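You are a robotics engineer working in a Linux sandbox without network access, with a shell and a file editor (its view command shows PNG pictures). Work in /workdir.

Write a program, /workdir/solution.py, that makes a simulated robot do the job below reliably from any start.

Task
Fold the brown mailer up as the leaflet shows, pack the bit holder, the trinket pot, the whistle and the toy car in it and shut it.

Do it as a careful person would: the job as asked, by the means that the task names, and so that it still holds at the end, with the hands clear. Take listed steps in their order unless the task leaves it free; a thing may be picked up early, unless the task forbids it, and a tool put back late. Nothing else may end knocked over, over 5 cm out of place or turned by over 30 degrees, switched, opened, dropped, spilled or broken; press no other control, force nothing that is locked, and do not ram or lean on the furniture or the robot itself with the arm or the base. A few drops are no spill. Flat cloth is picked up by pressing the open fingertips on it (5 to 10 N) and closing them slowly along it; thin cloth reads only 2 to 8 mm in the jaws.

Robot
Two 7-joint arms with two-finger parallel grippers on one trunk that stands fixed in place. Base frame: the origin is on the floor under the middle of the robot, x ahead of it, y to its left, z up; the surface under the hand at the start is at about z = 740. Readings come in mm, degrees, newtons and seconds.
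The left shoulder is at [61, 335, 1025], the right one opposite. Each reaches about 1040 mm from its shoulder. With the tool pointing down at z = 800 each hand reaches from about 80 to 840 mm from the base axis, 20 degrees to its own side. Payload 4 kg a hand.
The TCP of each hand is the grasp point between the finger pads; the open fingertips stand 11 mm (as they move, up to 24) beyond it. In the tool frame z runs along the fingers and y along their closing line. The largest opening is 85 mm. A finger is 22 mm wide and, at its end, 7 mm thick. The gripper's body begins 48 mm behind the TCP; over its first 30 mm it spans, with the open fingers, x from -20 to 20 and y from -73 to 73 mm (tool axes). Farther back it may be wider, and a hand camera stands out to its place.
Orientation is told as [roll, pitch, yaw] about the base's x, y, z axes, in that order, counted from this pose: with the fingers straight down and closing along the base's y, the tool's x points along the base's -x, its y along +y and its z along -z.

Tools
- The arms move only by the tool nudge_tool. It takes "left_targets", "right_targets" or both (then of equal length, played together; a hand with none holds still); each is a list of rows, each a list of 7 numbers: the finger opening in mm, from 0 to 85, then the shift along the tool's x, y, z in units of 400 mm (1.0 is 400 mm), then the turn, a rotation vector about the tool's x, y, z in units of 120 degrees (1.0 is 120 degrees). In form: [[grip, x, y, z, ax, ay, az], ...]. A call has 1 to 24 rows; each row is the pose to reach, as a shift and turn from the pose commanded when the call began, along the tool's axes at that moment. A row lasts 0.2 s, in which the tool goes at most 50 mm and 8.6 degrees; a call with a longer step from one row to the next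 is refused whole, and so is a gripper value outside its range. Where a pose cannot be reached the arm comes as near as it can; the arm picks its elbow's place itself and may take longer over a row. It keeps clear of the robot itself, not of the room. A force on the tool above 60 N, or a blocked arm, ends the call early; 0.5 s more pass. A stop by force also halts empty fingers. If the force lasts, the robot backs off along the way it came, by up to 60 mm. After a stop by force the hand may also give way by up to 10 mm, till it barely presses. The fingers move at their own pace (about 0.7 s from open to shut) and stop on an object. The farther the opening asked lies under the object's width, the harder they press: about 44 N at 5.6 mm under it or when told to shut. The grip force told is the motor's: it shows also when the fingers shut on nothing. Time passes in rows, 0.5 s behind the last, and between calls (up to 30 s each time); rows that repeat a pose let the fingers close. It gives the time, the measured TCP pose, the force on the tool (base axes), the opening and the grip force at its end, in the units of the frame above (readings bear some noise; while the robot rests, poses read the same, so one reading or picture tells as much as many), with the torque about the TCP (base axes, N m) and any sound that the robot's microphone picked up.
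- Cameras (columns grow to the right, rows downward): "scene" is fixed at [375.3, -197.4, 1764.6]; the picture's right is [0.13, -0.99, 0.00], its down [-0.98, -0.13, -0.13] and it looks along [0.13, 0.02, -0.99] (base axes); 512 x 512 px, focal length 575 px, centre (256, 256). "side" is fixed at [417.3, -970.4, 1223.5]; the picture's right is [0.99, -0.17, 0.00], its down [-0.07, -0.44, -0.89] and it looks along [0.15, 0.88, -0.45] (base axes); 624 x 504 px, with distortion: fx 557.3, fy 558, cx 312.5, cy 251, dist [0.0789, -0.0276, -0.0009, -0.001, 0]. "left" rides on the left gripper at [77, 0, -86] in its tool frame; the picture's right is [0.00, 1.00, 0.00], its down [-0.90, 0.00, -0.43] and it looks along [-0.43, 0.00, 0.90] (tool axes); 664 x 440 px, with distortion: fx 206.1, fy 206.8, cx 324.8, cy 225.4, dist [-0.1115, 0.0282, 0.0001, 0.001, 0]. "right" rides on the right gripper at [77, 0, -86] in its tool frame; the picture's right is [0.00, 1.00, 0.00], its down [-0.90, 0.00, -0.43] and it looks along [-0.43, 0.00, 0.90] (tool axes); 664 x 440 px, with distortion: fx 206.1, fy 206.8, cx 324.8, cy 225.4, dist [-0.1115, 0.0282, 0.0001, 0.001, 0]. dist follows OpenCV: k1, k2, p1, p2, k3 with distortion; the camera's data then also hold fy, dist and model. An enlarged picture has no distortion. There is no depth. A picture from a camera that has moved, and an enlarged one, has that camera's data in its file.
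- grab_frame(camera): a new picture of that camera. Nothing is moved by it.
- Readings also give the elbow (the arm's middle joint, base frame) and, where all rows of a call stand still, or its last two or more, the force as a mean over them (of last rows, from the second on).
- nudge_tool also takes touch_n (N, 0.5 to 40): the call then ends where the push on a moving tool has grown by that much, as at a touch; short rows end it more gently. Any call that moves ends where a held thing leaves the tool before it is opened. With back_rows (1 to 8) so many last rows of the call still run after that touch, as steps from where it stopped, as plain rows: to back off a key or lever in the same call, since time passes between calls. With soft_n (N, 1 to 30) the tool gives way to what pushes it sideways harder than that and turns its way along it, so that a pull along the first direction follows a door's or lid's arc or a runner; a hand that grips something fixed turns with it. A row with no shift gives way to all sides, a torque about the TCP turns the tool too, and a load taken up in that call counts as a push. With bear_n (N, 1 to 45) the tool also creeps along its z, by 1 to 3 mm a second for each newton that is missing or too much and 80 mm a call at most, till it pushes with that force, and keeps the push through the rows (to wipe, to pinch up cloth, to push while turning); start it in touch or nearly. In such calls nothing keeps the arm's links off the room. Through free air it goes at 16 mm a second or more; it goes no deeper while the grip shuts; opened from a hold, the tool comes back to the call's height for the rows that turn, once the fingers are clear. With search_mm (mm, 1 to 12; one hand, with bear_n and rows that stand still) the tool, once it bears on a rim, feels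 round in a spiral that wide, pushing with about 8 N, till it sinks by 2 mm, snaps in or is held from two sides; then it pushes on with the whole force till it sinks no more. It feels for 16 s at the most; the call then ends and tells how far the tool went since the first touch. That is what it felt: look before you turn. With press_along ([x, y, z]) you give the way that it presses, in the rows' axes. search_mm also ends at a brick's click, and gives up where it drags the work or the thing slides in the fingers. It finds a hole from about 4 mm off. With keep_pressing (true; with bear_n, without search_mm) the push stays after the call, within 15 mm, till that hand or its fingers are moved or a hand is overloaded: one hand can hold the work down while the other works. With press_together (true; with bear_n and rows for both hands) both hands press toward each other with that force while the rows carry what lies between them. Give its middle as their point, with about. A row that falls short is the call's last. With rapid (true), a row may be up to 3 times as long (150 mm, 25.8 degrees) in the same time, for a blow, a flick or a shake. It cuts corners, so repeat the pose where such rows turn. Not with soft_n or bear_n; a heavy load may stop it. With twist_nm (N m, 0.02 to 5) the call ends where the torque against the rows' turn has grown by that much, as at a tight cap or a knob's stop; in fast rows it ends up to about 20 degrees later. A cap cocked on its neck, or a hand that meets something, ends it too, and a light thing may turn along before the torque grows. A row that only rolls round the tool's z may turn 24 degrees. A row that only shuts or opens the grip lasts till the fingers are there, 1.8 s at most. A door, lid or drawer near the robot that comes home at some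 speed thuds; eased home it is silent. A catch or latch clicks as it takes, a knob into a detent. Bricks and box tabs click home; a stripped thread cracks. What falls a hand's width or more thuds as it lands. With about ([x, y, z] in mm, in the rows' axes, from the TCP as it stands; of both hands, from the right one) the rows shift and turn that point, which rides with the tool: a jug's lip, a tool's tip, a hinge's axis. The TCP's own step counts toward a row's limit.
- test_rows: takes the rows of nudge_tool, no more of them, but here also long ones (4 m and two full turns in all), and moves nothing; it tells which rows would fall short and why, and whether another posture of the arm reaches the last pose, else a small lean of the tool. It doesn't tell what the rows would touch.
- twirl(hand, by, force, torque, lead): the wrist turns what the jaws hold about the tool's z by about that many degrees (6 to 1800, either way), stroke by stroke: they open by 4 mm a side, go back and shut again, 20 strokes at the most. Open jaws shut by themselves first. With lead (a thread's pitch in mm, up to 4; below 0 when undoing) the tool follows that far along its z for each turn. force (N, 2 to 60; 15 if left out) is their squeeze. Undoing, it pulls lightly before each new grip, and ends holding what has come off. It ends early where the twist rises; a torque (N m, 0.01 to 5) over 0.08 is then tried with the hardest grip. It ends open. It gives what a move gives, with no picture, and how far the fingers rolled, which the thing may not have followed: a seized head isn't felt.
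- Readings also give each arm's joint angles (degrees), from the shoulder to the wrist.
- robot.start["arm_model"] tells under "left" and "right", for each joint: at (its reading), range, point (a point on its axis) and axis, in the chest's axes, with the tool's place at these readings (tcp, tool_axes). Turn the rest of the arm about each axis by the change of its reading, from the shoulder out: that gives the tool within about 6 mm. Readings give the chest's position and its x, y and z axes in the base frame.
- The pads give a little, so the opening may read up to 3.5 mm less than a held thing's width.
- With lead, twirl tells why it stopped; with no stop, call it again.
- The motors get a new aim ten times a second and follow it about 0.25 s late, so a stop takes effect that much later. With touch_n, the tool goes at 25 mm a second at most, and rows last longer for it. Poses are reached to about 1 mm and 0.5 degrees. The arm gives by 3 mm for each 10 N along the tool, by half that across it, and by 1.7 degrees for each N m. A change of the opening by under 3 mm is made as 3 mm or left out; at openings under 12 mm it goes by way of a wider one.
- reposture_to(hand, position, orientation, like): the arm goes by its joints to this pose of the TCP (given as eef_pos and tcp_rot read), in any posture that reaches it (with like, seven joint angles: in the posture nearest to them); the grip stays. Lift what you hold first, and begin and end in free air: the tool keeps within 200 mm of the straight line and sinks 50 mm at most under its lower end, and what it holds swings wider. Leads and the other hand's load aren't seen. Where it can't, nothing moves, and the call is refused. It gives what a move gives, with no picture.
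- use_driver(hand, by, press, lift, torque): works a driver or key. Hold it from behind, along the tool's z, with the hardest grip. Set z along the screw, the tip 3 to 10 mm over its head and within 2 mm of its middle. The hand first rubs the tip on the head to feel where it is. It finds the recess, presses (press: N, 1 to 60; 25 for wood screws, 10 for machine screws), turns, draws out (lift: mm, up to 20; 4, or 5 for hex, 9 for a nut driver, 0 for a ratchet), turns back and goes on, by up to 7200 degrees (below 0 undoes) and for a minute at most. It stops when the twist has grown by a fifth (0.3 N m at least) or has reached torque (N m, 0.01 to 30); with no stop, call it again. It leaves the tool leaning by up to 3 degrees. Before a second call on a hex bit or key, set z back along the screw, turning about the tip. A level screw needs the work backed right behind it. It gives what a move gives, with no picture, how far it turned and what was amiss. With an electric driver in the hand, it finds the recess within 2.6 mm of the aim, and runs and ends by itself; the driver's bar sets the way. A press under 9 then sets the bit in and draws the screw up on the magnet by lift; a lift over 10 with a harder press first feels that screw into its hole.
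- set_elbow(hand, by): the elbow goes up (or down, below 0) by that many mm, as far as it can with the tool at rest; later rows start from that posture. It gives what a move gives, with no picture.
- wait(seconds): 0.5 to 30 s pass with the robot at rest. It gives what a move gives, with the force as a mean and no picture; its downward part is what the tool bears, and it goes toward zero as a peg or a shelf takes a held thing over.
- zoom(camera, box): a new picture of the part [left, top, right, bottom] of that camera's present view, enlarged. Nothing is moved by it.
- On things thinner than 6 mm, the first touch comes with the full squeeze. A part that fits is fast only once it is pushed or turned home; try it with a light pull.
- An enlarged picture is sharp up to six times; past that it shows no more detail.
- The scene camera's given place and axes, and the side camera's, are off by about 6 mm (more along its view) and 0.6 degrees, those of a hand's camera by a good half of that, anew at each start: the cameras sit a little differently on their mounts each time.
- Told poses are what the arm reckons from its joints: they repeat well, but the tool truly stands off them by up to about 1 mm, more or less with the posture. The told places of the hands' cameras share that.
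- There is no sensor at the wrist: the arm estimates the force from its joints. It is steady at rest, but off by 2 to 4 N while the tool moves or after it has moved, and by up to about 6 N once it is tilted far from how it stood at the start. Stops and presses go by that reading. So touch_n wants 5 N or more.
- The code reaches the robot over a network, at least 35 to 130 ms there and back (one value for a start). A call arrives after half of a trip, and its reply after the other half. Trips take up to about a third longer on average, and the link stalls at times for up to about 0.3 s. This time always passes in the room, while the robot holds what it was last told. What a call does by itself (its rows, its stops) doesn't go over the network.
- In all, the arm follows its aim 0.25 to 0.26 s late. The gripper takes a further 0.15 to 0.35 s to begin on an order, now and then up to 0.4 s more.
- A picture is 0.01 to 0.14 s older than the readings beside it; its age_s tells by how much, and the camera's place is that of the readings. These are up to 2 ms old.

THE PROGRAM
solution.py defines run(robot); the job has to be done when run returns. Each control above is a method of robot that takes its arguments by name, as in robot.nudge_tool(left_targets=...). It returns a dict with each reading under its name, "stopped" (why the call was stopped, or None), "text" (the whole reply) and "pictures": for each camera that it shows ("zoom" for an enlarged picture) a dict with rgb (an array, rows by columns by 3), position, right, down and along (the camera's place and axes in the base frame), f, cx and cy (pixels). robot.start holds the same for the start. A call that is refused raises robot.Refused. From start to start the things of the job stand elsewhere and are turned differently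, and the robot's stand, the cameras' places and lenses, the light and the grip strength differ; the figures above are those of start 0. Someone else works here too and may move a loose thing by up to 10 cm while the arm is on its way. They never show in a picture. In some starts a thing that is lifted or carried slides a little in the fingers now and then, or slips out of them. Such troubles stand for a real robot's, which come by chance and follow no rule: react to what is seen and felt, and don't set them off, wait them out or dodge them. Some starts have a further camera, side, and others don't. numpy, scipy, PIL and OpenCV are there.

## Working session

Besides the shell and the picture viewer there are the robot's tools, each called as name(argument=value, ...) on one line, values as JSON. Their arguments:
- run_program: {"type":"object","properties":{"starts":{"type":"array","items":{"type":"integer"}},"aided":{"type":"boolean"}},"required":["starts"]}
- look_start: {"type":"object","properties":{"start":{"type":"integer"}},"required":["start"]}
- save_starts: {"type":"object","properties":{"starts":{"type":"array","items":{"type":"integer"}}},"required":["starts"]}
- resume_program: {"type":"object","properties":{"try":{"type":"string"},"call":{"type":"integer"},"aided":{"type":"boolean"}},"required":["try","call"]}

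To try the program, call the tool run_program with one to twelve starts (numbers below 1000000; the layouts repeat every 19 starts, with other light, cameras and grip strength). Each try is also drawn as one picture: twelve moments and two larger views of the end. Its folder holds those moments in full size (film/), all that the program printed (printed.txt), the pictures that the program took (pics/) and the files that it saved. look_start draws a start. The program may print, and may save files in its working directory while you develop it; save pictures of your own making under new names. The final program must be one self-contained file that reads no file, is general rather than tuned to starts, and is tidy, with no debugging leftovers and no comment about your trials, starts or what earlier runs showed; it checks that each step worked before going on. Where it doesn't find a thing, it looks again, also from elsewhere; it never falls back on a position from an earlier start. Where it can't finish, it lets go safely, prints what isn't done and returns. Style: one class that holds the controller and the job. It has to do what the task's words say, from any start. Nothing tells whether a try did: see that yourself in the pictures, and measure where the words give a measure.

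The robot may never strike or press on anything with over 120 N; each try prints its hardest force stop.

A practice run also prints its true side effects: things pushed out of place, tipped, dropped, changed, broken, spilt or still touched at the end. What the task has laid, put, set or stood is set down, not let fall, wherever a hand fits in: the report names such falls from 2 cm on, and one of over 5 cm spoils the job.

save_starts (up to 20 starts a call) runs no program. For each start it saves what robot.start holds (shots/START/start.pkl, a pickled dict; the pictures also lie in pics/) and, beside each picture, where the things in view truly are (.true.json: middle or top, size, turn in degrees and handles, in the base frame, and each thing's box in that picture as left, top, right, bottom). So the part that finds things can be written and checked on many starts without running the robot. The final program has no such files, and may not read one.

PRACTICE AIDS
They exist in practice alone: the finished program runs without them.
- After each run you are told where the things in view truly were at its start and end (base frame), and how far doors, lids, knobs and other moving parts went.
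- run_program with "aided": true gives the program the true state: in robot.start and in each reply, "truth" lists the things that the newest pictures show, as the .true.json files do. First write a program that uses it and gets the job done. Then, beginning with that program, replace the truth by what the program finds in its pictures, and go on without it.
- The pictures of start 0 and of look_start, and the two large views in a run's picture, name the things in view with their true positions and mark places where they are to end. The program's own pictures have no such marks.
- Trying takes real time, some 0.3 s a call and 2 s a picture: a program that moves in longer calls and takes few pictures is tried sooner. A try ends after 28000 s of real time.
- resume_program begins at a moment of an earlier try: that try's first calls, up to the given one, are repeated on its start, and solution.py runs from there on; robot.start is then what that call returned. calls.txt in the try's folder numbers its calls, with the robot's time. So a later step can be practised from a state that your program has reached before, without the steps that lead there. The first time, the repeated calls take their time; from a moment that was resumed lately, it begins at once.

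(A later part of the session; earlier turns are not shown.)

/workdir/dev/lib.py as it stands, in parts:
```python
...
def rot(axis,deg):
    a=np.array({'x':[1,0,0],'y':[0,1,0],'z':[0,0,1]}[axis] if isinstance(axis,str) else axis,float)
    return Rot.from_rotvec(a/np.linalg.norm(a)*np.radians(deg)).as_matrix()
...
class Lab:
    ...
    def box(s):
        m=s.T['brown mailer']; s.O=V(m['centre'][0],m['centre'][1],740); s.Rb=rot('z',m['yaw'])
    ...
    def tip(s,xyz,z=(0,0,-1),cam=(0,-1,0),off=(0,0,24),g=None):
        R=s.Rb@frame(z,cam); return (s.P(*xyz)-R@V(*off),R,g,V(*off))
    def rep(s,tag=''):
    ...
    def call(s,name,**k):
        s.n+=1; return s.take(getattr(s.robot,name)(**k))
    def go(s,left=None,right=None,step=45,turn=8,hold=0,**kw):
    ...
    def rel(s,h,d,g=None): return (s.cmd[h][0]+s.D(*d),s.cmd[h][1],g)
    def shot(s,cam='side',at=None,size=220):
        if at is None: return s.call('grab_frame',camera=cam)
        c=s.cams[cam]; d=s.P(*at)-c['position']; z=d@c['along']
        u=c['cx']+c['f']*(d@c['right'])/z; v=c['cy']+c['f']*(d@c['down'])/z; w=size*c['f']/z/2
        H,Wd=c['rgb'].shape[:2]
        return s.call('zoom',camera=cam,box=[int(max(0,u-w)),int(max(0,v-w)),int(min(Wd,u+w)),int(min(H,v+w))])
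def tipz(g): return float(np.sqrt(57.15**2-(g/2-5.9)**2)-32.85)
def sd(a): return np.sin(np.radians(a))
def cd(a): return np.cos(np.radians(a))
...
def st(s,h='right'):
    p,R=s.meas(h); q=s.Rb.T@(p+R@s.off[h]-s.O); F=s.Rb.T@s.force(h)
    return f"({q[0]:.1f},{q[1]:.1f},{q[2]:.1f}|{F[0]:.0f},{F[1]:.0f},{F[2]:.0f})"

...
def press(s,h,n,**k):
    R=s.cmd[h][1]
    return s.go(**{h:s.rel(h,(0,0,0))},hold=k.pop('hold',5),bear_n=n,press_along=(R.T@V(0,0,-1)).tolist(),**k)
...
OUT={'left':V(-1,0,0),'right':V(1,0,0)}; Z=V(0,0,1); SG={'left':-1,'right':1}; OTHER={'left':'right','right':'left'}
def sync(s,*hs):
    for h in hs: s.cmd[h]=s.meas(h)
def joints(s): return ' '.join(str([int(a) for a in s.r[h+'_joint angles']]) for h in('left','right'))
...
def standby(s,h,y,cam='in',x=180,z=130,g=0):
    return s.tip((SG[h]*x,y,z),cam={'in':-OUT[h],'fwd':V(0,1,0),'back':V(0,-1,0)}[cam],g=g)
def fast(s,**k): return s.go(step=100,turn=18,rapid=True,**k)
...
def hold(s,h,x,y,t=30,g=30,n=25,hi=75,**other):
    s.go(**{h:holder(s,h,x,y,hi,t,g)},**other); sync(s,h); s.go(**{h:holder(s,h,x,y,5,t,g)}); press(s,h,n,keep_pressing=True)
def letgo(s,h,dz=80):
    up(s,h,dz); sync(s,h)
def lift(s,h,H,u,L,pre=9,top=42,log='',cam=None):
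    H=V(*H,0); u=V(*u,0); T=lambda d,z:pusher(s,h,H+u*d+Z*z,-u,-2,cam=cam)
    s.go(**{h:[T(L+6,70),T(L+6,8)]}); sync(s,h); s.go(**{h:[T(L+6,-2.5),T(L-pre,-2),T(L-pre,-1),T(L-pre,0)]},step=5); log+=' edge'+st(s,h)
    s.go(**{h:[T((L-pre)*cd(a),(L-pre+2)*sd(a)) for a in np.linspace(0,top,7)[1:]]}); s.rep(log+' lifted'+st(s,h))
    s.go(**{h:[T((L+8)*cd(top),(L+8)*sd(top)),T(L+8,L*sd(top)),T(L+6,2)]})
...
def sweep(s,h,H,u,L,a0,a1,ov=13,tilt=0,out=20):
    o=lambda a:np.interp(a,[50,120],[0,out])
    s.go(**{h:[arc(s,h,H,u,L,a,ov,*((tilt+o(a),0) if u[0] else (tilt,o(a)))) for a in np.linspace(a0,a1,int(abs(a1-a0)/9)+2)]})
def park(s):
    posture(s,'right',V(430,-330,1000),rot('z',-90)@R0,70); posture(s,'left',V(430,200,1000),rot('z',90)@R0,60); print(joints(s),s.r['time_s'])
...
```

View /workdir/start0/pics/000_side.png

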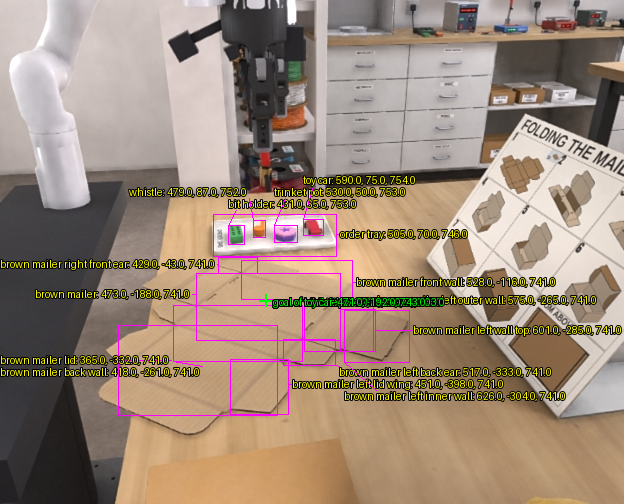

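View /workdir/pics/all.png

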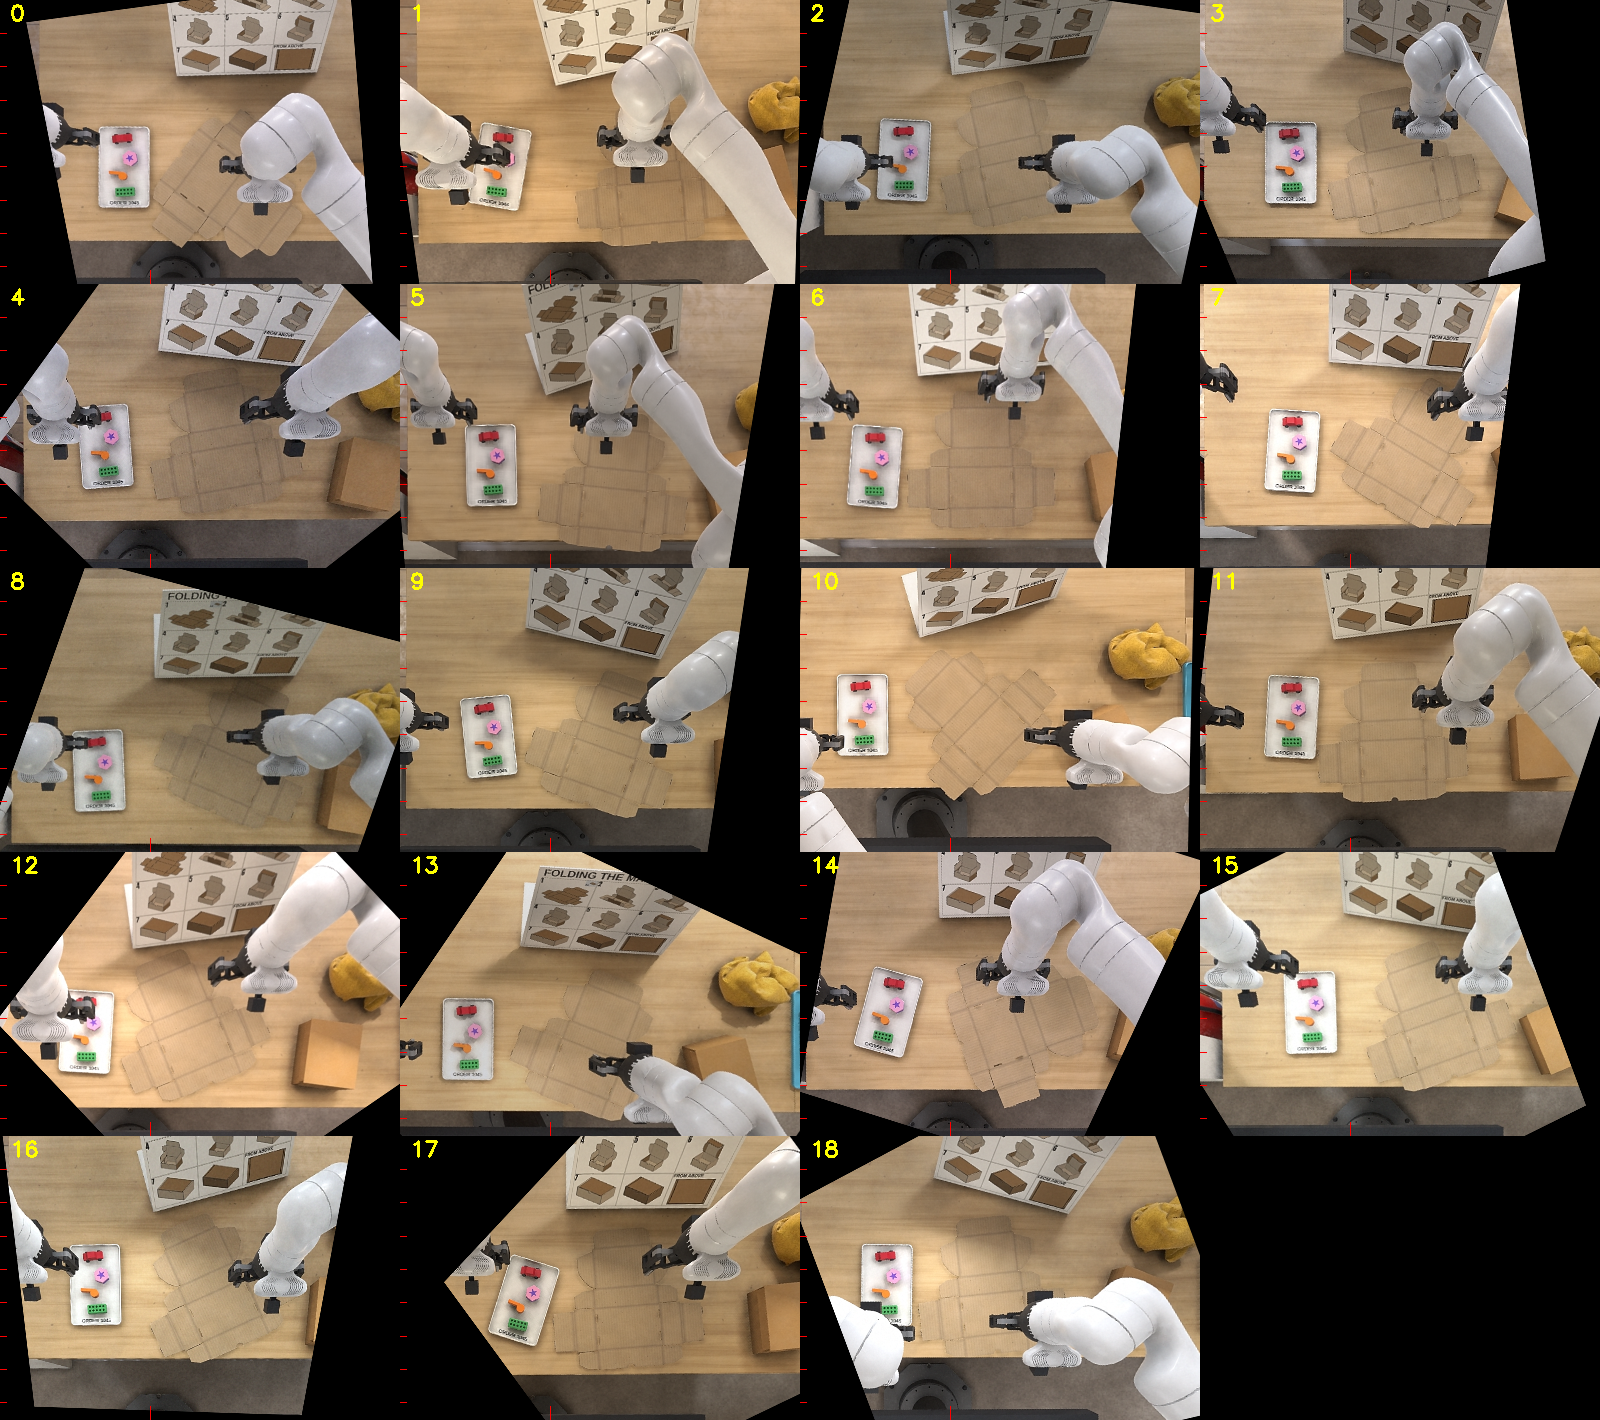

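```bash
cd /workdir && cat runs/027_start6/printed.txt; cat runs/028_start6/printed.txt; ls runs/027_start6/pics; cat shots/6/pics/*scene.true.json | head -c 6000
```

```text
[-3, 16, -29, 97, 8, 67, 61] [-16, 12, -19, 102, 4, 66, 85] 8.8
[9]  edge(-132.9,205.8,-0.2|-9,-0,2) lifted(-123.1,205.9,28.4|-8,-0,2) box=[388.0, -100.0, 742.0],-89.0,0 Lw=36
[11] over(-64.3,205.4,31.3|-1,-0,2)  Lw=125
[14] set  Lw=73
[45, 52, 35, 66, -32, 68, -10] [-14, 57, -32, 90, -5, 35, 91]
[23]  edge(134.6,204.9,-0.9|10,2,-1) lifted(123.4,205.2,29.5|10,-1,4)  Lw=73 Rw=39
[25] over(64.5,205.3,30.0|1,0,2)  Lw=73 Rw=128
[28] set  Lw=73 Rw=75
[4, 62, -40, 84, 16, 28, 53] [35, 48, 46, 82, -40, 65, 20]
[32]  edge(41.7,286.3,1.6|1,12,0) lifted(42.0,275.6,30.9|4,10,1) box=[387.0, -99.0, 742.0],-90.0,0 tuck=38 Lw=73 Rw=75
[34] over(39.8,222.1,36.0|-2,10,5)  tuck=117 Lw=73 Rw=75
[37] set  tuck=68 Lw=73 Rw=75
[4, 62, -40, 84, 16, 28, 53] [8, 54, -19, 58, 14, 68, 66]
[47]  edge(36.9,-116.1,-0.4|2,-10,4) lifted(35.3,-97.9,34.0|-1,1,1) box=[391.0, -100.0, 741.0],-89.0,0 
[49] over(35.9,-34.5,37.3|1,-0,1)  
[52] set  
[4, 56, -40, 110, 15, 3, 49] [11, 18, -32, 129, 14, 33, 36]
[55] flat done box=[390.0, -100.0, 742.0],-89.0,0 
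[-3, 16, -29, 98, 9, 67, 61] [-16, 12, -19, 101, 4, 66, 85] 8.8
35 30 35 {} free(-14.5,31.6,47.2|-1,-1,0)(34.6,-124.4,7.6|2,0,1) pressed (-14.7,30.3,8.4|-9,-3,36) [388.0, -100.0, 741.0]
   8 (35.7,-117.6,-0.4|2,-8,3) (-14.3,31.2,8.6|-7,-2,36) 31.6 [389.0, -100.0, 741.0] -89.0
   14 (37.4,-113.5,-0.1|3,-13,3) (-14.1,32.5,8.3|-7,-1,34) 31.9 [392.0, -101.0, 741.0] -88.0
   20 (38.7,-109.5,-0.2|4,-16,7) (-14.1,34.4,8.2|-7,-1,34) 31.9 [395.0, -101.0, 741.0] -87.0
35 0 35 {} free(-14.7,30.2,46.3|1,0,0)(35.2,-125.3,7.9|0,-1,-1) pressed (-14.6,29.6,8.6|-9,-6,36) [395.0, -101.0, 741.0]
   8 (35.6,-117.7,-0.6|3,-7,4) (-14.1,30.5,8.6|-8,-5,35) 0.0 [396.0, -101.0, 741.0] -87.0
   14 (37.3,-114.1,-0.2|3,-11,5) (-13.9,32.7,8.4|-7,-1,33) 0.0 [399.0, -102.0, 741.0] -86.0
   20 (38.4,-110.4,-0.3|4,-14,5) (-13.8,34.7,8.5|-7,0,34) 0.0 [402.0, -102.0, 741.0] -86.0
35 0 35 {'soft_n': 2} free(-14.0,30.9,46.5|1,0,-0)(34.6,-125.7,8.2|0,-1,-1) pressed (-15.4,30.3,8.8|-2,-2,32) [400.0, -101.0, 741.0]
   8 (35.4,-117.4,-0.5|1,-8,5) (-15.5,30.8,8.8|-2,-2,34) 0.0 [401.0, -101.0, 741.0] -85.0
   14 (37.3,-114.2,-0.4|3,-11,4) (-15.8,31.9,8.8|-3,-1,35) 0.0 [403.0, -101.0, 741.0] -84.0
   20 (38.6,-110.4,-0.4|4,-18,11) (-16.4,33.6,8.8|-3,1,34) 0.0 [406.0, -101.0, 741.0] -83.0
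20 0 44 {} free(-14.4,29.7,44.1|-0,-0,-0)(34.8,-125.3,7.6|1,-0,1) pressed (-15.0,30.1,5.8|-13,-9,44) [404.0, -100.0, 741.0]
   8 (36.2,-116.3,-0.5|3,-6,2) (-14.0,31.6,5.8|-12,-6,43) 0.0 [406.0, -100.0, 741.0] -83.0
   14 (37.5,-114.0,-0.3|3,-12,4) (-13.5,33.0,5.7|-11,-6,44) 0.0 [408.0, -101.0, 741.0] -82.0
   20 (38.8,-109.4,-0.3|4,-15,5) (-12.6,35.8,5.8|-9,-3,42) 0.0 [412.0, -101.0, 741.0] -82.0
[39] 7(39.1,-108.1,5.0|7,-11,-1)(-12.6,36.6,5.9|-9,-2,41) box=[413.0, -101.0, 741.0],-82.0,0 F=5
[40] 14(39.3,-107.0,11.3|7,-13,-1)(-12.6,36.7,5.8|-9,-2,43)  F=12
[41] 21(39.2,-105.1,17.5|4,-13,0)(-12.6,36.8,5.8|-9,-2,43)  F=18
[42] 28(39.1,-102.0,24.3|5,-13,2)(-12.6,36.8,5.8|-9,-2,43)  F=26
[43] 35(39.1,-98.5,30.5|6,-14,3)(-12.6,36.8,5.8|-9,-2,43)  F=33
[44] 42(39.0,-94.1,35.9|6,-15,5)(-12.6,36.8,5.8|-9,-2,43) box=[414.0, -101.0, 741.0],-82.0,0 F=40
000_left.json
000_left.png
000_right.json
000_right.png
000_scene.json
000_scene.png
000_side.json
000_side.png
074_zoom.json
074_zoom.png
{"time_s": 0.0, "things": [{"name": "brown mailer", "centre": [388.0, -100.0, 741.0], "size": [196.0, 123.0, 3.0], "yaw": -89.0, "tilt": 0, "foot_top_z": [740.0, 743.0], "box": [257, 271, 359, 334]}, {"name": "bit holder", "centre": [373.0, 219.0, 753.0], "size": [56.0, 26.0, 18.0], "yaw": -91.0, "tilt": 0, "foot_top_z": [744.0, 762.0], "box": [127, 298, 158, 314]}, {"name": "brown mailer inside", "top": [392.0, -100.0, 743.0], "size": [152.0, 96.0], "yaw": -89.0}, {"name": "trinket pot", "centre": [471.0, 197.0, 753.0], "size": [46.0, 40.0, 18.0], "yaw": -84.0, "tilt": 0, "foot_top_z": [744.0, 762.0], "box": [146, 246, 168, 270]}, {"name": "whistle", "centre": [423.0, 237.0, 752.0], "size": [53.0, 24.0, 17.0], "yaw": -99.0, "tilt": 0, "foot_top_z": [744.0, 761.0], "box": [122, 272, 149, 289]}, {"name":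 "toy car", "centre": [532.0, 217.0, 754.0], "size": [60.0, 29.0, 20.0], "yaw": -88.0, "tilt": 0, "foot_top_z": [744.0, 764.0], "box": [134, 222, 164, 237]}, {"name": "brown mailer lid", "centre": [567.0, -97.0, 741.0], "moves": "turns", "axis": [0.02, -1.0, 0.0], "pivot": [507.0, -98.0, 741.0], "now": -0.0, "shut_open": [90.0, 0.0], "box": [261, 189, 349, 244]}, {"name": "brown mailer back wall", "centre": [478.0, -99.0, 741.0], "moves": "turns", "axis": [0.02, -1.0, 0.0], "pivot": [449.0, -99.0, 741.0], "now": -0.0, "shut_open": [90.0, 0.0], "box": [258, 244, 355, 272]}, {"name": "brown mailer right lid wing", "centre": [570.0, -206.0, 741.0], "handles": [[584.0, -225.0, 741.0]], "moves": "turns", "axis": [-1.0, -0.02, 0.0], "pivot": [567.0, -184.0, 741.0], "now": 0.0, "shut_open": [90.0, 0.0], "box": [347, 198, 372, 243]}, {"name": "brown mailer right back ear", "centre": [479.0, -221.0, 741.0], "handles": [[475.0, -243.0, 741.0]], "moves": "turns", "axis": [-1.0, -0.02, 0.0], "pivot": [480.0, -194.0, 741.0], "now": 0.0, "shut_open": [90.0, 0.0], "box": [353, 245, 383, 270]}, {"name": "brown mailer tuck flap", "centre": [652.0, -96.0, 741.0], "handles": [[670.0, -96.0, 741.0]], "moves": "turns", "axis": [0.02, -1.0, 0.0], "pivot": [627.0, -96.0, 741.0], "now": -0.0, "shut_open": [90.0, 0.0], "box": [264, 167, 344, 190]}, {"name": "order tray", "centre": [447.0, 219.0, 746.0], "size": [150.0, 240.0, 12.0], "yaw": -94.0, "tilt": 0, "foot_top_z": [740.0, 752.0], "box": [99, 211, 190, 333]}, {"name": "brown mailer left lid wing", "centre": [567.0, 11.0, 741.0], "handles": [[580.0, 31.0, 741.0]], "moves": "turns", "axis": [1.0, 0.02, 0.0], "pivot": [564.0, -10.0, 741.0], "now": 0.0, "shut_open": [90.0, 0.0], "box": [238, 192, 262, 243]}, {"name": "brown mailer right outer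 wall", "centre": [389.0, -228.0, 741.0], "moves": "turns", "axis": [-1.0, -0.02, 0.0], "pivot": [389.0, -198.0, 741.0], "now": 0.0, "shut_open": [90.0, 0.0], "box": [356, 271, 390, 334]}, {"name": "brown mailer left back ear", "centre": [475.0, 23.0, 741.0], "handles": [[471.0, 46.0, 741.0]], "moves": "turns", "axis": [1.0, 0.02, 0.0], "pivot": [477.0, -4.0, 741.0], "now": 0.0, "shut_open": [90.0, 0.0], "box": [230, 245, 259, 271]}, {"name": "brown mailer right wall top", "centre": [390.0, -260.0, 741.0], "moves": "turns", "axis": [-1.0, -0.02, 0.0], "pivot": [390.0, -256.0, 741.0], "now": 0.0, "shut_open": [90.0, 0.0], "box": [385, 273, 392, 331]}]}
```

```bash
cd /workdir && ls runs/002_start5/pics; cat dev/e1.py; cat dev/mont.py; cat dev/top.py
```

```text
000_left.json
000_left.png
000_right.json
000_right.png
000_scene.json
000_scene.png
000_side.json
000_side.png
002_zoom.json
002_zoom.png
003_zoom.json
003_zoom.png
004_zoom.json
004_zoom.png
005_zoom.json
005_zoom.png
006_zoom.json
006_zoom.png
007_zoom.json
007_zoom.png
008_side.json
008_side.png
def run(robot):
    s=Lab(robot); s.box(); s.cams=robot.start['pictures']
    s.go(left=s.tip((-30,0,60),g=0),right=s.tip((245,0,60),g=0)); s.rep('above')
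    s.go(right=s.tip((245,0,8)));s.rep()
    s.go(right=s.tip((245,0,-6)),step=1,touch_n=5); s.rep('table'); print(s.r['text'])
    s.go(right=s.rel('right',(0,0,0)),hold=2); s.rep('still')
    s.go(right=s.rel('right',(0,0,1)),hold=2); s.rep('up1')
    s.go(right=s.rel('right',(0,0,1)),hold=2); s.rep('up1')
    s.go(left=s.tip((-30,0,8)));s.rep()
    s.go(left=s.rel('left',(0,0,0)),hold=5,bear_n=15,keep_pressing=True); s.rep('press'); print(s.r['text'])
    s.go(right=s.tip((232,0,1)),step=5); s.rep()
    for x in range(230,219,-1):
        s.go(right=s.tip((x,0,1)),hold=2); s.rep(x)
    s.shot('side',(200,0,20),150)
    for a in range(3,31,3):
        s.go(right=s.tip((163+57*np.cos(np.radians(a)),0,1+57*np.sin(np.radians(a)))),hold=1); s.rep(a)
    s.shot('side',(200,0,20),150)
import sys,glob
from PIL import Image,ImageDraw
d=sorted(glob.glob('/workdir/runs/*'))[-1] if sys.argv[1]=='last' else sorted(glob.glob('/workdir/runs/'+sys.argv[1]+'*'))[-1]
pat=sys.argv[2] if len(sys.argv)>2 else ''
sz=int(sys.argv[3]) if len(sys.argv)>3 else 400
fs=[f for f in sorted(glob.glob(d+'/pics/*.png')) if not f.split('/')[-1].startswith('000') and pat in f.split('/')[-1]]
if len(sys.argv)>4: fs=eval('fs['+sys.argv[4]+']')
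nc=min(len(fs),max(1,1600//sz)); nr=(len(fs)+nc-1)//nc
ims=[Image.open(f) for f in fs]; h=max(int(i.height*sz/max(i.size)) for i in ims)
W=Image.new('RGB',(sz*nc,h*nr))
for i,(f,im) in enumerate(zip(fs,ims)):
    k=sz/max(im.size); im=im.resize((int(im.width*k),int(im.height*k)),Image.LANCZOS); ImageDraw.Draw(im).text((2,2),f.split('/')[-1][:-4],fill='yellow'); W.paste(im,((i%nc)*sz,(i//nc)*h))
W.save('/workdir/pics/m.png'); print(d,len(fs))
import json,sys,glob,numpy as np,cv2
from PIL import Image
def topview(path,z=740,x0=150,x1=1000,y0=-750,y1=450,res=3):
    c=json.load(open(path[:-4]+'.json')); im=np.array(Image.open(path).convert('RGB'))
    X,Y=np.meshgrid(np.arange(x1,x0,-res),np.arange(y1,y0,-res),indexing='ij')
    d=np.stack([X,Y,np.full_like(X,z)],-1)-np.array(c['position'])
    w=d@c['along']; u=c['cx']+c['f']*(d@c['right'])/w; v=c['cy']+c['f']*(d@c['down'])/w
    return cv2.remap(im,u.astype('f4'),v.astype('f4'),cv2.INTER_LINEAR)
if __name__=='__main__':
    T=[]
    for k in range(19):
        t=topview(f'shots/{k}/pics/000_scene.png').copy()
        for x in range(200,1000,100): cv2.line(t,(0,(1000-x)//3),(6,(1000-x)//3),(255,0,0))
        cv2.line(t,(150,270),(150,283),(255,0,0)); cv2.putText(t,str(k),(10,20),0,0.7,(255,255,0),2); T.append(t)
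    T.append(T[0]*0)
    Image.fromarray(np.vstack([np.hstack(T[i*4:i*4+4]) for i in range(5)])).save('pics/all.png')
```

```bash
cd /workdir && python3 dev/mont.py 002 zoom 520
```

```text
/workdir/runs/002_start5 6
```

View /workdir/pics/m.png

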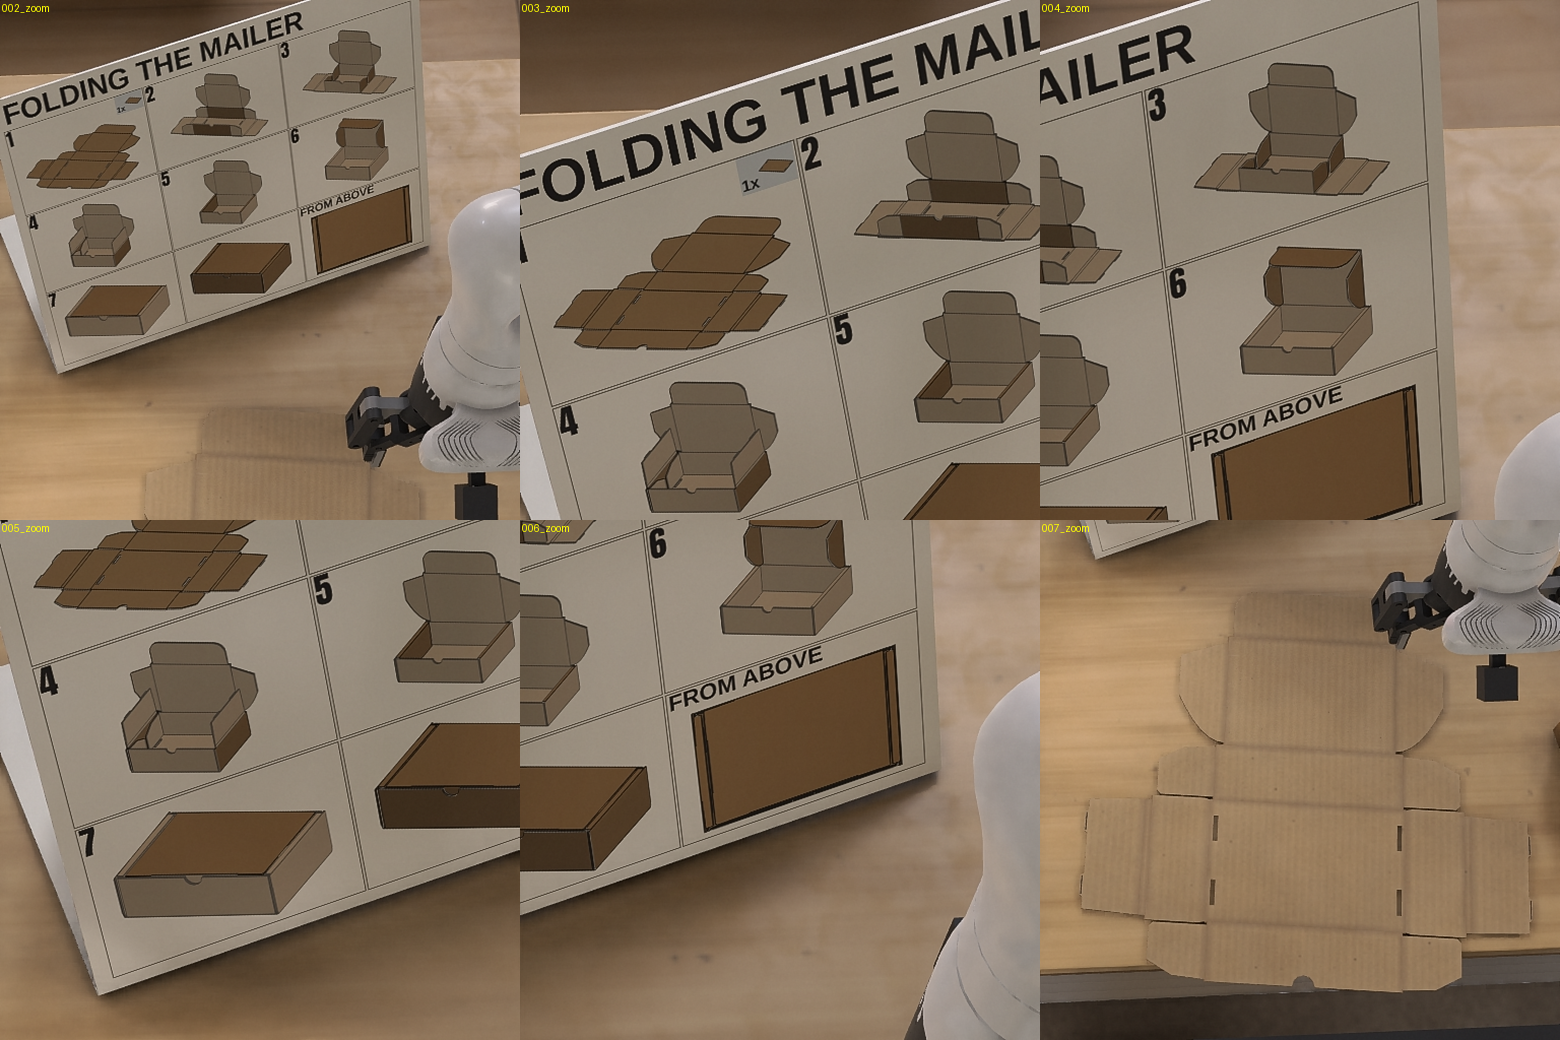

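```bash
cd /workdir
cat >> dev/lib.py <<'E'

def slant(s,h,xyz,t,fwd=0,g=0,cam=None):
    """closed tip's middle at xyz, hand leaning outward by t and toward +y by fwd"""
    z=rot('x',-fwd)@(-OUT[h]*sd(t)-Z*cd(t))
    return s.tip(xyz,z=z,cam=-OUT[h]+Z*0.3 if cam is None else cam,off=(0,0,tipz(g)),g=g)
def hold2(s,h,x,y,t,fwd=0,n=30,hi=70,z=0,**other):
    zz=z+5+11*sd(t)+7*abs(sd(fwd))
    s.go(**{h:slant(s,h,(x,y,hi),t,fwd)},**other); sync(s,h); s.go(**{h:slant(s,h,(x,y,zz),t,fwd)}); press(s,h,n,keep_pressing=True)
E
cat > dev/e8.py <<'E'
def run(robot):
    s=Lab(robot); s.box(); s.cams=robot.start['pictures']; s.show=''
    park(s)
    fast(s,left=standby(s,'left',200,'fwd'),right=standby(s,'right',185))
    hold(s,'right',30,185,30,40,n=30); lift(s,'left',(-86,205),(-1,0),49); sweep(s,'left',(-86,205),(-1,0),49,12,62,out=0); s.rep('wing'); sweep(s,'left',(-86,205),(-1,0),49,62,20,out=0)
    s.go(left=s.rel('left',(-15,0,70))); letgo(s,'right'); s.rep('free'); s.box()
    s.go(right=slant(s,'right',(70,-35,90),50,-15),left=slant(s,'left',(-150,181,80),45))
    hold2(s,'right',70,-35,50,-15,n=35); s.rep('held'+st(s)); print(joints(s))
    s.go(left=[slant(s,'left',(-150,181,9),45),slant(s,'left',(-112,181,9),45)],step=15); s.rep('under'+st(s,'left')); s.shot('side',(0,100,60),500)
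    A=lambda a:slant(s,'left',(np.interp(a,[0,25],[-112,-100]),61.4+120*cd(a)+6*sd(a),9+120*sd(a)-np.interp(a,[0,40],[0,10])),45)
    for a in (10,20,40,60,80,100,110,120,128,134,140):
        s.go(left=A(a),step=15); s.rep(f'{a}'+st(s,'left')+st(s))
        if a in(60,128): s.shot('side',(0,60,80),500)
    s.call('wait',seconds=6); s.go(left=[A(a) for a in range(130,50,-10)]); s.go(left=s.rel('left',(-80,0,20))); s.rep('set'); s.shot('side',(0,60,80),500); print(joints(s))
E
cat dev/lib.py dev/e8.py > solution.py
```

```text
(no output)
```

run_program(starts=[11], aided=true)

```text
start 11: the program ran to its end; ended at 68 s after 38 calls; force stops 0; side effects: none; picture: runs/029_start11/film.png
truly, at the start (base frame, mm): brown mailer middle [428.0, -128.0, 741.0], turned -88.0 degrees; bit holder middle [482.0, 169.0, 753.0], turned -90.0 degrees; brown mailer inside top [432.0, -128.0, 743.0], turned -88.0 degrees; trinket pot middle [580.0, 148.0, 753.0], turned -83.0 degrees; whistle middle [531.0, 188.0, 752.0], turned -98.0 degrees; toy car middle [641.0, 170.0, 754.0], turned -87.0 degrees; order tray middle [556.0, 170.0, 746.0], turned -93.0 degrees; brown mailer right back ear middle [522.0, -246.0, 741.0], turned to 0.0 degrees (shut 90.0, open 0.0); brown mailer right outer wall middle [433.0, -255.0, 741.0], turned to 0.0 degrees (shut 90.0, open 0.0); brown mailer right wall top middle [435.0, -287.0, 741.0], turned to 0.0 degrees (shut 90.0, open 0.0); brown mailer back wall middle [518.0, -124.0, 741.0], turned to -0.0 degrees (shut 90.0, open 0.0); brown mailer right inner wall middle [436.0, -319.0, 741.0], turned to 0.0 degrees (shut 90.0, open 0.0); brown mailer right lid wing middle [613.0, -228.0, 741.0], turned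 to 0.0 degrees (shut 90.0, open 0.0); brown mailer left inner wall middle [419.0, 64.0, 741.0], turned to 0.0 degrees (shut 90.0, open 0.0); brown mailer lid middle [607.0, -120.0, 741.0], turned to -0.0 degrees (shut 90.0, open 0.0); brown mailer right front ear middle [344.0, -254.0, 741.0], turned to 0.0 degrees (shut 90.0, open 0.0)
truly, at the end (base frame, mm): brown mailer middle [430.0, -127.0, 742.0], turned -89.0 degrees; bit holder middle [482.0, 169.0, 753.0], turned -90.0 degrees; brown mailer inside top [434.0, -127.0, 743.0], turned -89.0 degrees; trinket pot middle [580.0, 148.0, 753.0], turned -83.0 degrees; whistle middle [531.0, 188.0, 752.0], turned -98.0 degrees; toy car middle [641.0, 170.0, 754.0], turned -87.0 degrees; brown mailer right outer wall middle [432.0, -255.0, 742.0], turned to 0.0 degrees (shut 90.0, open 0.0); brown mailer right front ear middle [342.0, -251.0, 742.0], turned to 0.0 degrees (shut 90.0, open 0.0); brown mailer right wall top middle [432.0, -287.0, 742.0], turned to -0.0 degrees (shut 90.0, open 0.0); brown mailer front wall middle [340.0, -129.0, 742.0], turned to 0.0 degrees (shut 90.0, open 0.0); brown mailer right inner wall middle [433.0, -319.0, 742.0], turned to -0.0 degrees (shut 90.0, open 0.0); brown mailer right back ear middle [521.0, -248.0, 742.0], turned to 0.0 degrees (shut 90.0, open 0.0); brown mailer back wall middle [521.0, -126.0, 742.0], turned to -0.0 degrees (shut 90.0, open 0.0); brown mailer left back ear middle [518.0, -4.0, 742.0], turned to 0.0 degrees (shut 90.0, open 0.0); order tray middle [556.0, 170.0, 746.0], turned -93.0 degrees; brown mailer left lid wing middle [609.0, -21.0, 754.0], turned to 36.0 degrees (shut 90.0, open 0.0)
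truly, parts that move: brown mailer right back ear turns from 90 (shut) to 0 (open) degrees: 0 at the start, 0 to 0 on the way, 0 at the end; brown mailer right outer wall turns from 90 (shut) to 0 (open) degrees: 0 at the start, 0 to 0 on the way, 0 at the end; brown mailer right wall top turns from 90 (shut) to 0 (open) degrees: 0 at the start, 0 to 0 on the way, -0 at the end; brown mailer back wall turns from 90 (shut) to 0 (open) degrees: -0 at the start, -0 to -0 on the way, -0 at the end; brown mailer right inner wall turns from 90 (shut) to 0 (open) degrees: 0 at the start, 0 to 0 on the way, -0 at the end; brown mailer right lid wing turns from 90 (shut) to 0 (open) degrees: 0 at the start, 0 to 0.1 on the way, 0.1 at the end; brown mailer left inner wall turns from 90 (shut) to 0 (open) degrees: 0 at the start, 0 to 0 on the way, -0 at the end; brown mailer lid turns from 90 (shut) to 0 (open) degrees: -0 at the start, -0 to 5.4 on the way, -0 at the end
2.0],-88.0,0 Lw=39
[11] wing  Lw=70
[15] free  Lw=34
[19] held(70.5,-34.5,10.9|4,2,34) box=[428.0, -127.0, 741.0],-88.0,0 Lw=34
[-7, 54, -25, 86, -38, 41, 110] [-59, 72, -50, 128, -4, 10, 128]
[20] under(-113.0,179.7,8.3|-2,-0,-1)  Lw=44 the left upper arm leant on something, up to 6 N
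[22] 10(-108.1,179.7,26.8|-3,-2,-4)(70.6,-34.3,10.9|4,2,34) box=[429.0, -127.0, 742.0],-88.0,0 lid=2 Lw=55
[23] 20(-104.2,176.7,45.2|-3,0,-3)(70.7,-34.2,10.9|4,3,34) box=[430.0, -128.0, 742.0],-89.0,0 lid=5 Lw=62
[24] 40(-101.1,157.4,75.3|-1,-1,-1)(70.8,-34.3,10.9|5,2,34) box=[430.0, -128.0, 741.0],-89.0,0 Lw=36
[25] 60(-101.0,126.3,101.9|-2,-1,-1)(70.8,-34.3,10.9|5,2,34)  Lw=36
[27] 80(-101.1,88.3,116.7|-1,-1,-1)(70.7,-34.3,10.9|5,2,34)  Lw=36
[28] 100(-100.9,46.9,116.8|-1,0,-0)(70.7,-34.3,10.9|5,3,34)  
[29] 110(-100.1,25.6,110.7|-2,0,-0)(70.7,-34.3,10.9|5,3,34)  
[30] 120(-94.0,3.0,107.3|-2,-1,0)(70.8,-34.3,11.0|1,4,33)   the left upper arm leant on something, up to 54 N hardest press of base, trunk or arm so far: 53 N
STOP 31 stopped in row 2 (left hand): the arm was blocked (upper arm on something outside); the commanded pose is now the measured one
[31] 128(-92.7,-1.7,105.7|-1,-1,-0)(69.5,-32.3,11.6|2,1,4)   the left upper arm leant on something, up to 68 N hardest press of base, trunk or arm so far: 67 N stops so far: 1 stopped in row 2 (left hand): the arm was blocked (upper arm on something outside); the commanded pose is now 
STOP 33 stopped in row 2 (left hand): the arm was blocked (upper arm on something outside); the commanded pose is now the measured one
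[33] 134(-88.6,-8.3,106.2|0,-0,-1)(68.5,-32.9,11.9|2,1,2) box=[430.0, -127.0, 741.0],-89.0,0  the left upper arm leant on something, up to 69 N hardest press of base, trunk or arm so far: 67 N stops so far: 2 stopped in row 2 (left hand): the arm was blocked (upper arm on something outside); the commanded pose is now 
STOP 34 stopped in row 3 (left hand): the arm was blocked (upper arm on something outside); the commanded pose is now the measured one
[34] 140(-85.8,-18.2,101.1|-1,-0,-0)(68.0,-32.7,12.3|1,1,-0) box=[430.0, -127.0, 742.0],-89.0,0  the left upper arm leant on something, up to 50 N hardest press of base, trunk or arm so far: 67 N stops so far: 3 stopped in row 3 (left hand): the arm was blocked (upper arm on something outside); the commanded pose is now 
[37] set  Lw=36 hardest press of base, trunk or arm so far: 67 N stops so far: 3
[-9, 43, -22, 98, -45, 43, 116] [-59, 72, -51, 129, -4, 10, 128]
```

View /workdir/runs/029_start11/film.png

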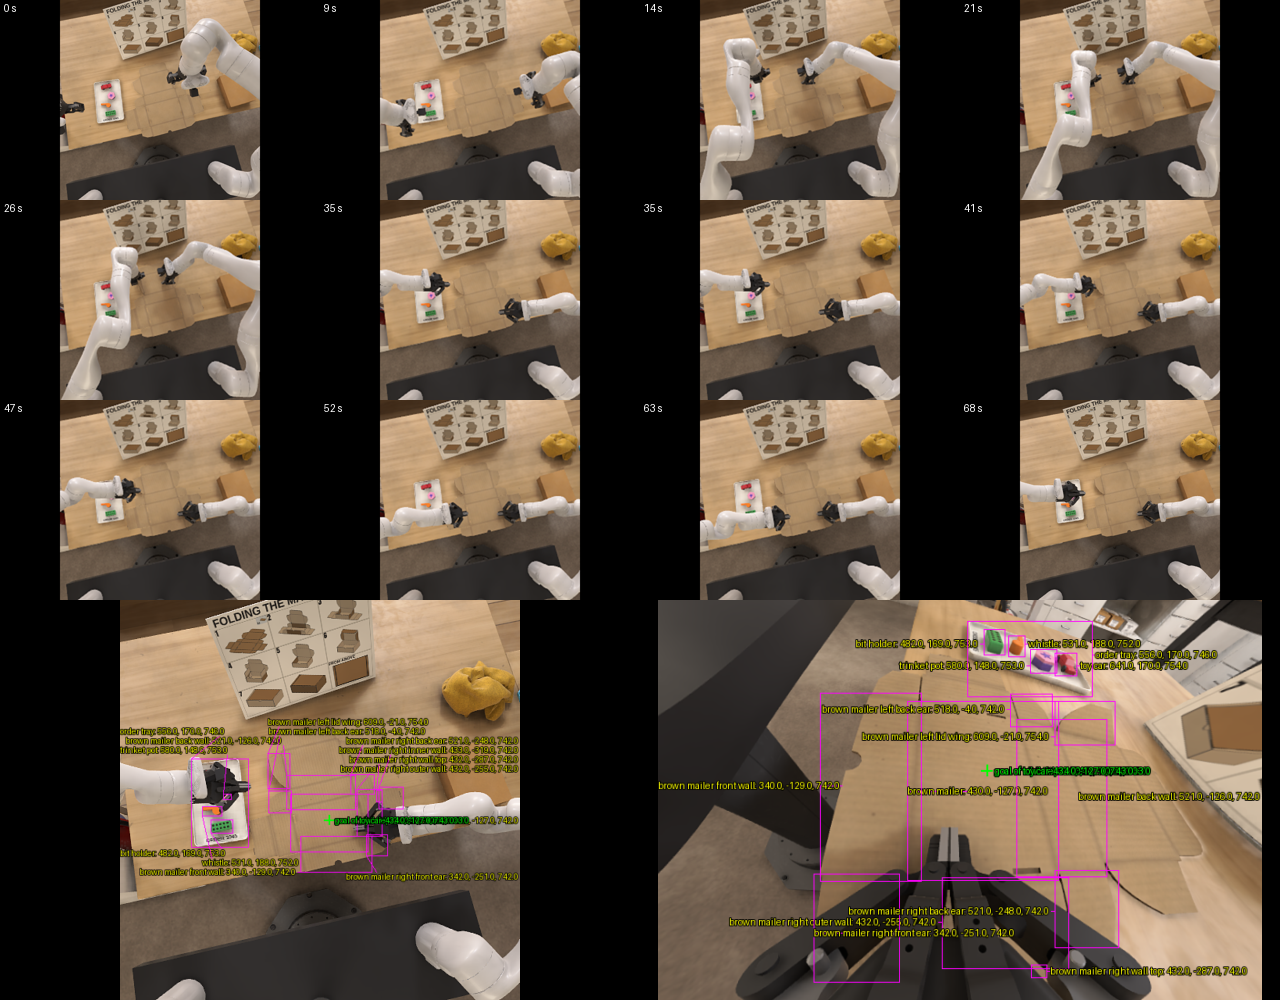

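```bash
cd /workdir && python3 dev/mont.py last zoom 400
```

```text
/workdir/runs/029_start11 4
```

View /workdir/pics/m.png

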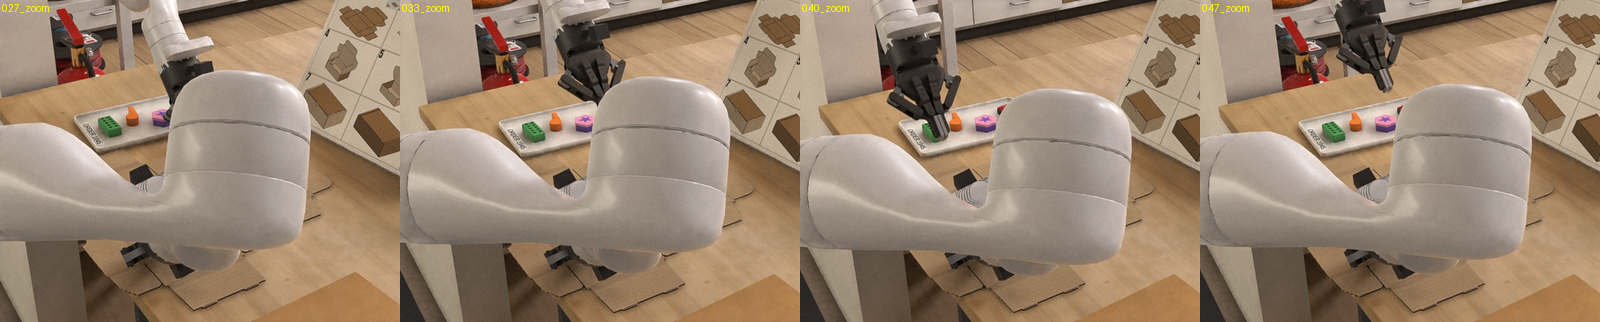

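```bash
cd /workdir && python3 - <<'E'
from PIL import Image,ImageDraw
import glob,os
ims=[]
for k in range(19):
    f=f'shots/{k}/pics/000_side.png'
    if os.path.exists(f):
        im=Image.open(f).convert('RGB'); im=im.resize((400,int(400*im.height/im.width))); ImageDraw.Draw(im).text((3,3),str(k),fill='red'); ims.append(im)
print(len(ims))
h=max(i.height for i in ims); W=Image.new('RGB',(1600,h*((len(ims)+3)//4)))
for i,im in enumerate(ims): W.paste(im,(i%4*400,i//4*h))
W.save('pics/m.png')
import pickle,numpy as np
s=pickle.load(open('shots/11/start.pkl','rb'))
print({k:v for k,v in s.items() if k not in('pictures','text','truth')})
E
```

```text
19
{'stopped': None, 'time_s': 0.0, 'left_eef_pos': [472.7, 268.5, 1023.5], 'left_tcp_rot': [0.1, 0.0, 0.0], 'left_contact_force': [0.0, -0.1, 0.1], 'left_ft_torque': [0.0, 0.0, 0.0], 'left_width': 85.1, 'left_gripper_force': 0.0, 'left_joint angles': [-31.1, 26.9, -59.7, 90.1, 23.7, 76.8, 148.5], 'left_elbow': [214.1, 432.9, 1403.0], 'right_eef_pos': [496.8, -220.4, 1061.7], 'right_tcp_rot': [0.0, -0.1, 0.0], 'right_contact_force': [-0.2, 0.0, -0.1], 'right_ft_torque': [0.0, -0.02, -0.01], 'right_width': 85.1, 'right_gripper_force': 0.1, 'right_joint angles': [-22.8, 31.6, -63.6, 78.5, 28.1, 86.6, 141.3], 'right_elbow': [255.0, -422.0, 1386.0], 'chest position': [-0.0, -0.1, 1025.0], 'chest axes': [[1.0, 0.0004, 0.0], [-0.0004, 1.0, 0.0], [0.0, 0.0, 1.0]], 'arm_model': {'left': {'at': [-31.07, 26.88, -59.71, 90.07, 23.72, 76.8, 148.52], 'range': [[-175.0, 175.0], [-126.0, 126.0], [-175.0, 175.0], [2.0, 145.0], [-175.0, 175.0], [-117.0, 117.0], [-175.0, 175.0]], 'point': [[60.0, 330.0, -128.4], [57.2, 334.6, 0.0], [135.4, 389.2, 187.6], [214.4, 433.0, 377.8], [384.9, 321.9, 332.5], [472.8, 267.9, 308.2], [472.7, 268.0, 140.8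]], 'axis': [[0.0, 0.0, -1.0], [-0.5161, 0.8565, 0.0], [0.3873, 0.2334, 0.8919], [0.3993, 0.8295, -0.3905], [0.8305, -0.5077, -0.2291], [0.5218, 0.8531, 0.0011], [-0.0001, 0.0014, -1.0]], 'slides': [False, False, False, False, False, False, False], 'tcp': [472.7, 268.2, -1.3], 'tool_axes': [[-1.0, -0.0004, 0.0001], [-0.0004, 1.0, 0.0014], [-0.0001, 0.0014, -1.0]]}, 'right': {'at': [-22.81, 31.57, -63.59, 78.45, 28.05, 86.64, 141.28], 'range': [[-175.0, 175.0], [-126.0, 126.0], [-175.0, 175.0], [2.0, 145.0], [-175.0, 175.0], [-117.0, 117.0], [-175.0, 175.0]], 'point': [[60.0, -330.0, -128.4], [57.9, -335.0, 0.0], [157.0, -383.5, 179.2], [255.1, -421.7, 361.5], [414.1, -287.1, 352.5], [496.5, -220.8, 346.3], [496.6, -220.7, 178.9]], 'axis': [[0.0, 0.0, 1.0], [0.3876, 0.9218, 0.0], [-0.4826, 0.2029, -0.852], [-0.531, 0.7058, 0.4689], [-0.779, -0.6244, 0.0577], [-0.6254, 0.7803, -0.0007], [-0.0012, -0.0001, 1.0]], 'slides': [False, False, False, False, False, False, False], 'tcp': [496.8, -220.6, 36.8], 'tool_axes': [[-1.0, 0.0001, -0.0012], [0.0001, 1.0, 0.0001], [0.0012, 0.0001, -1.0]]}}}
```

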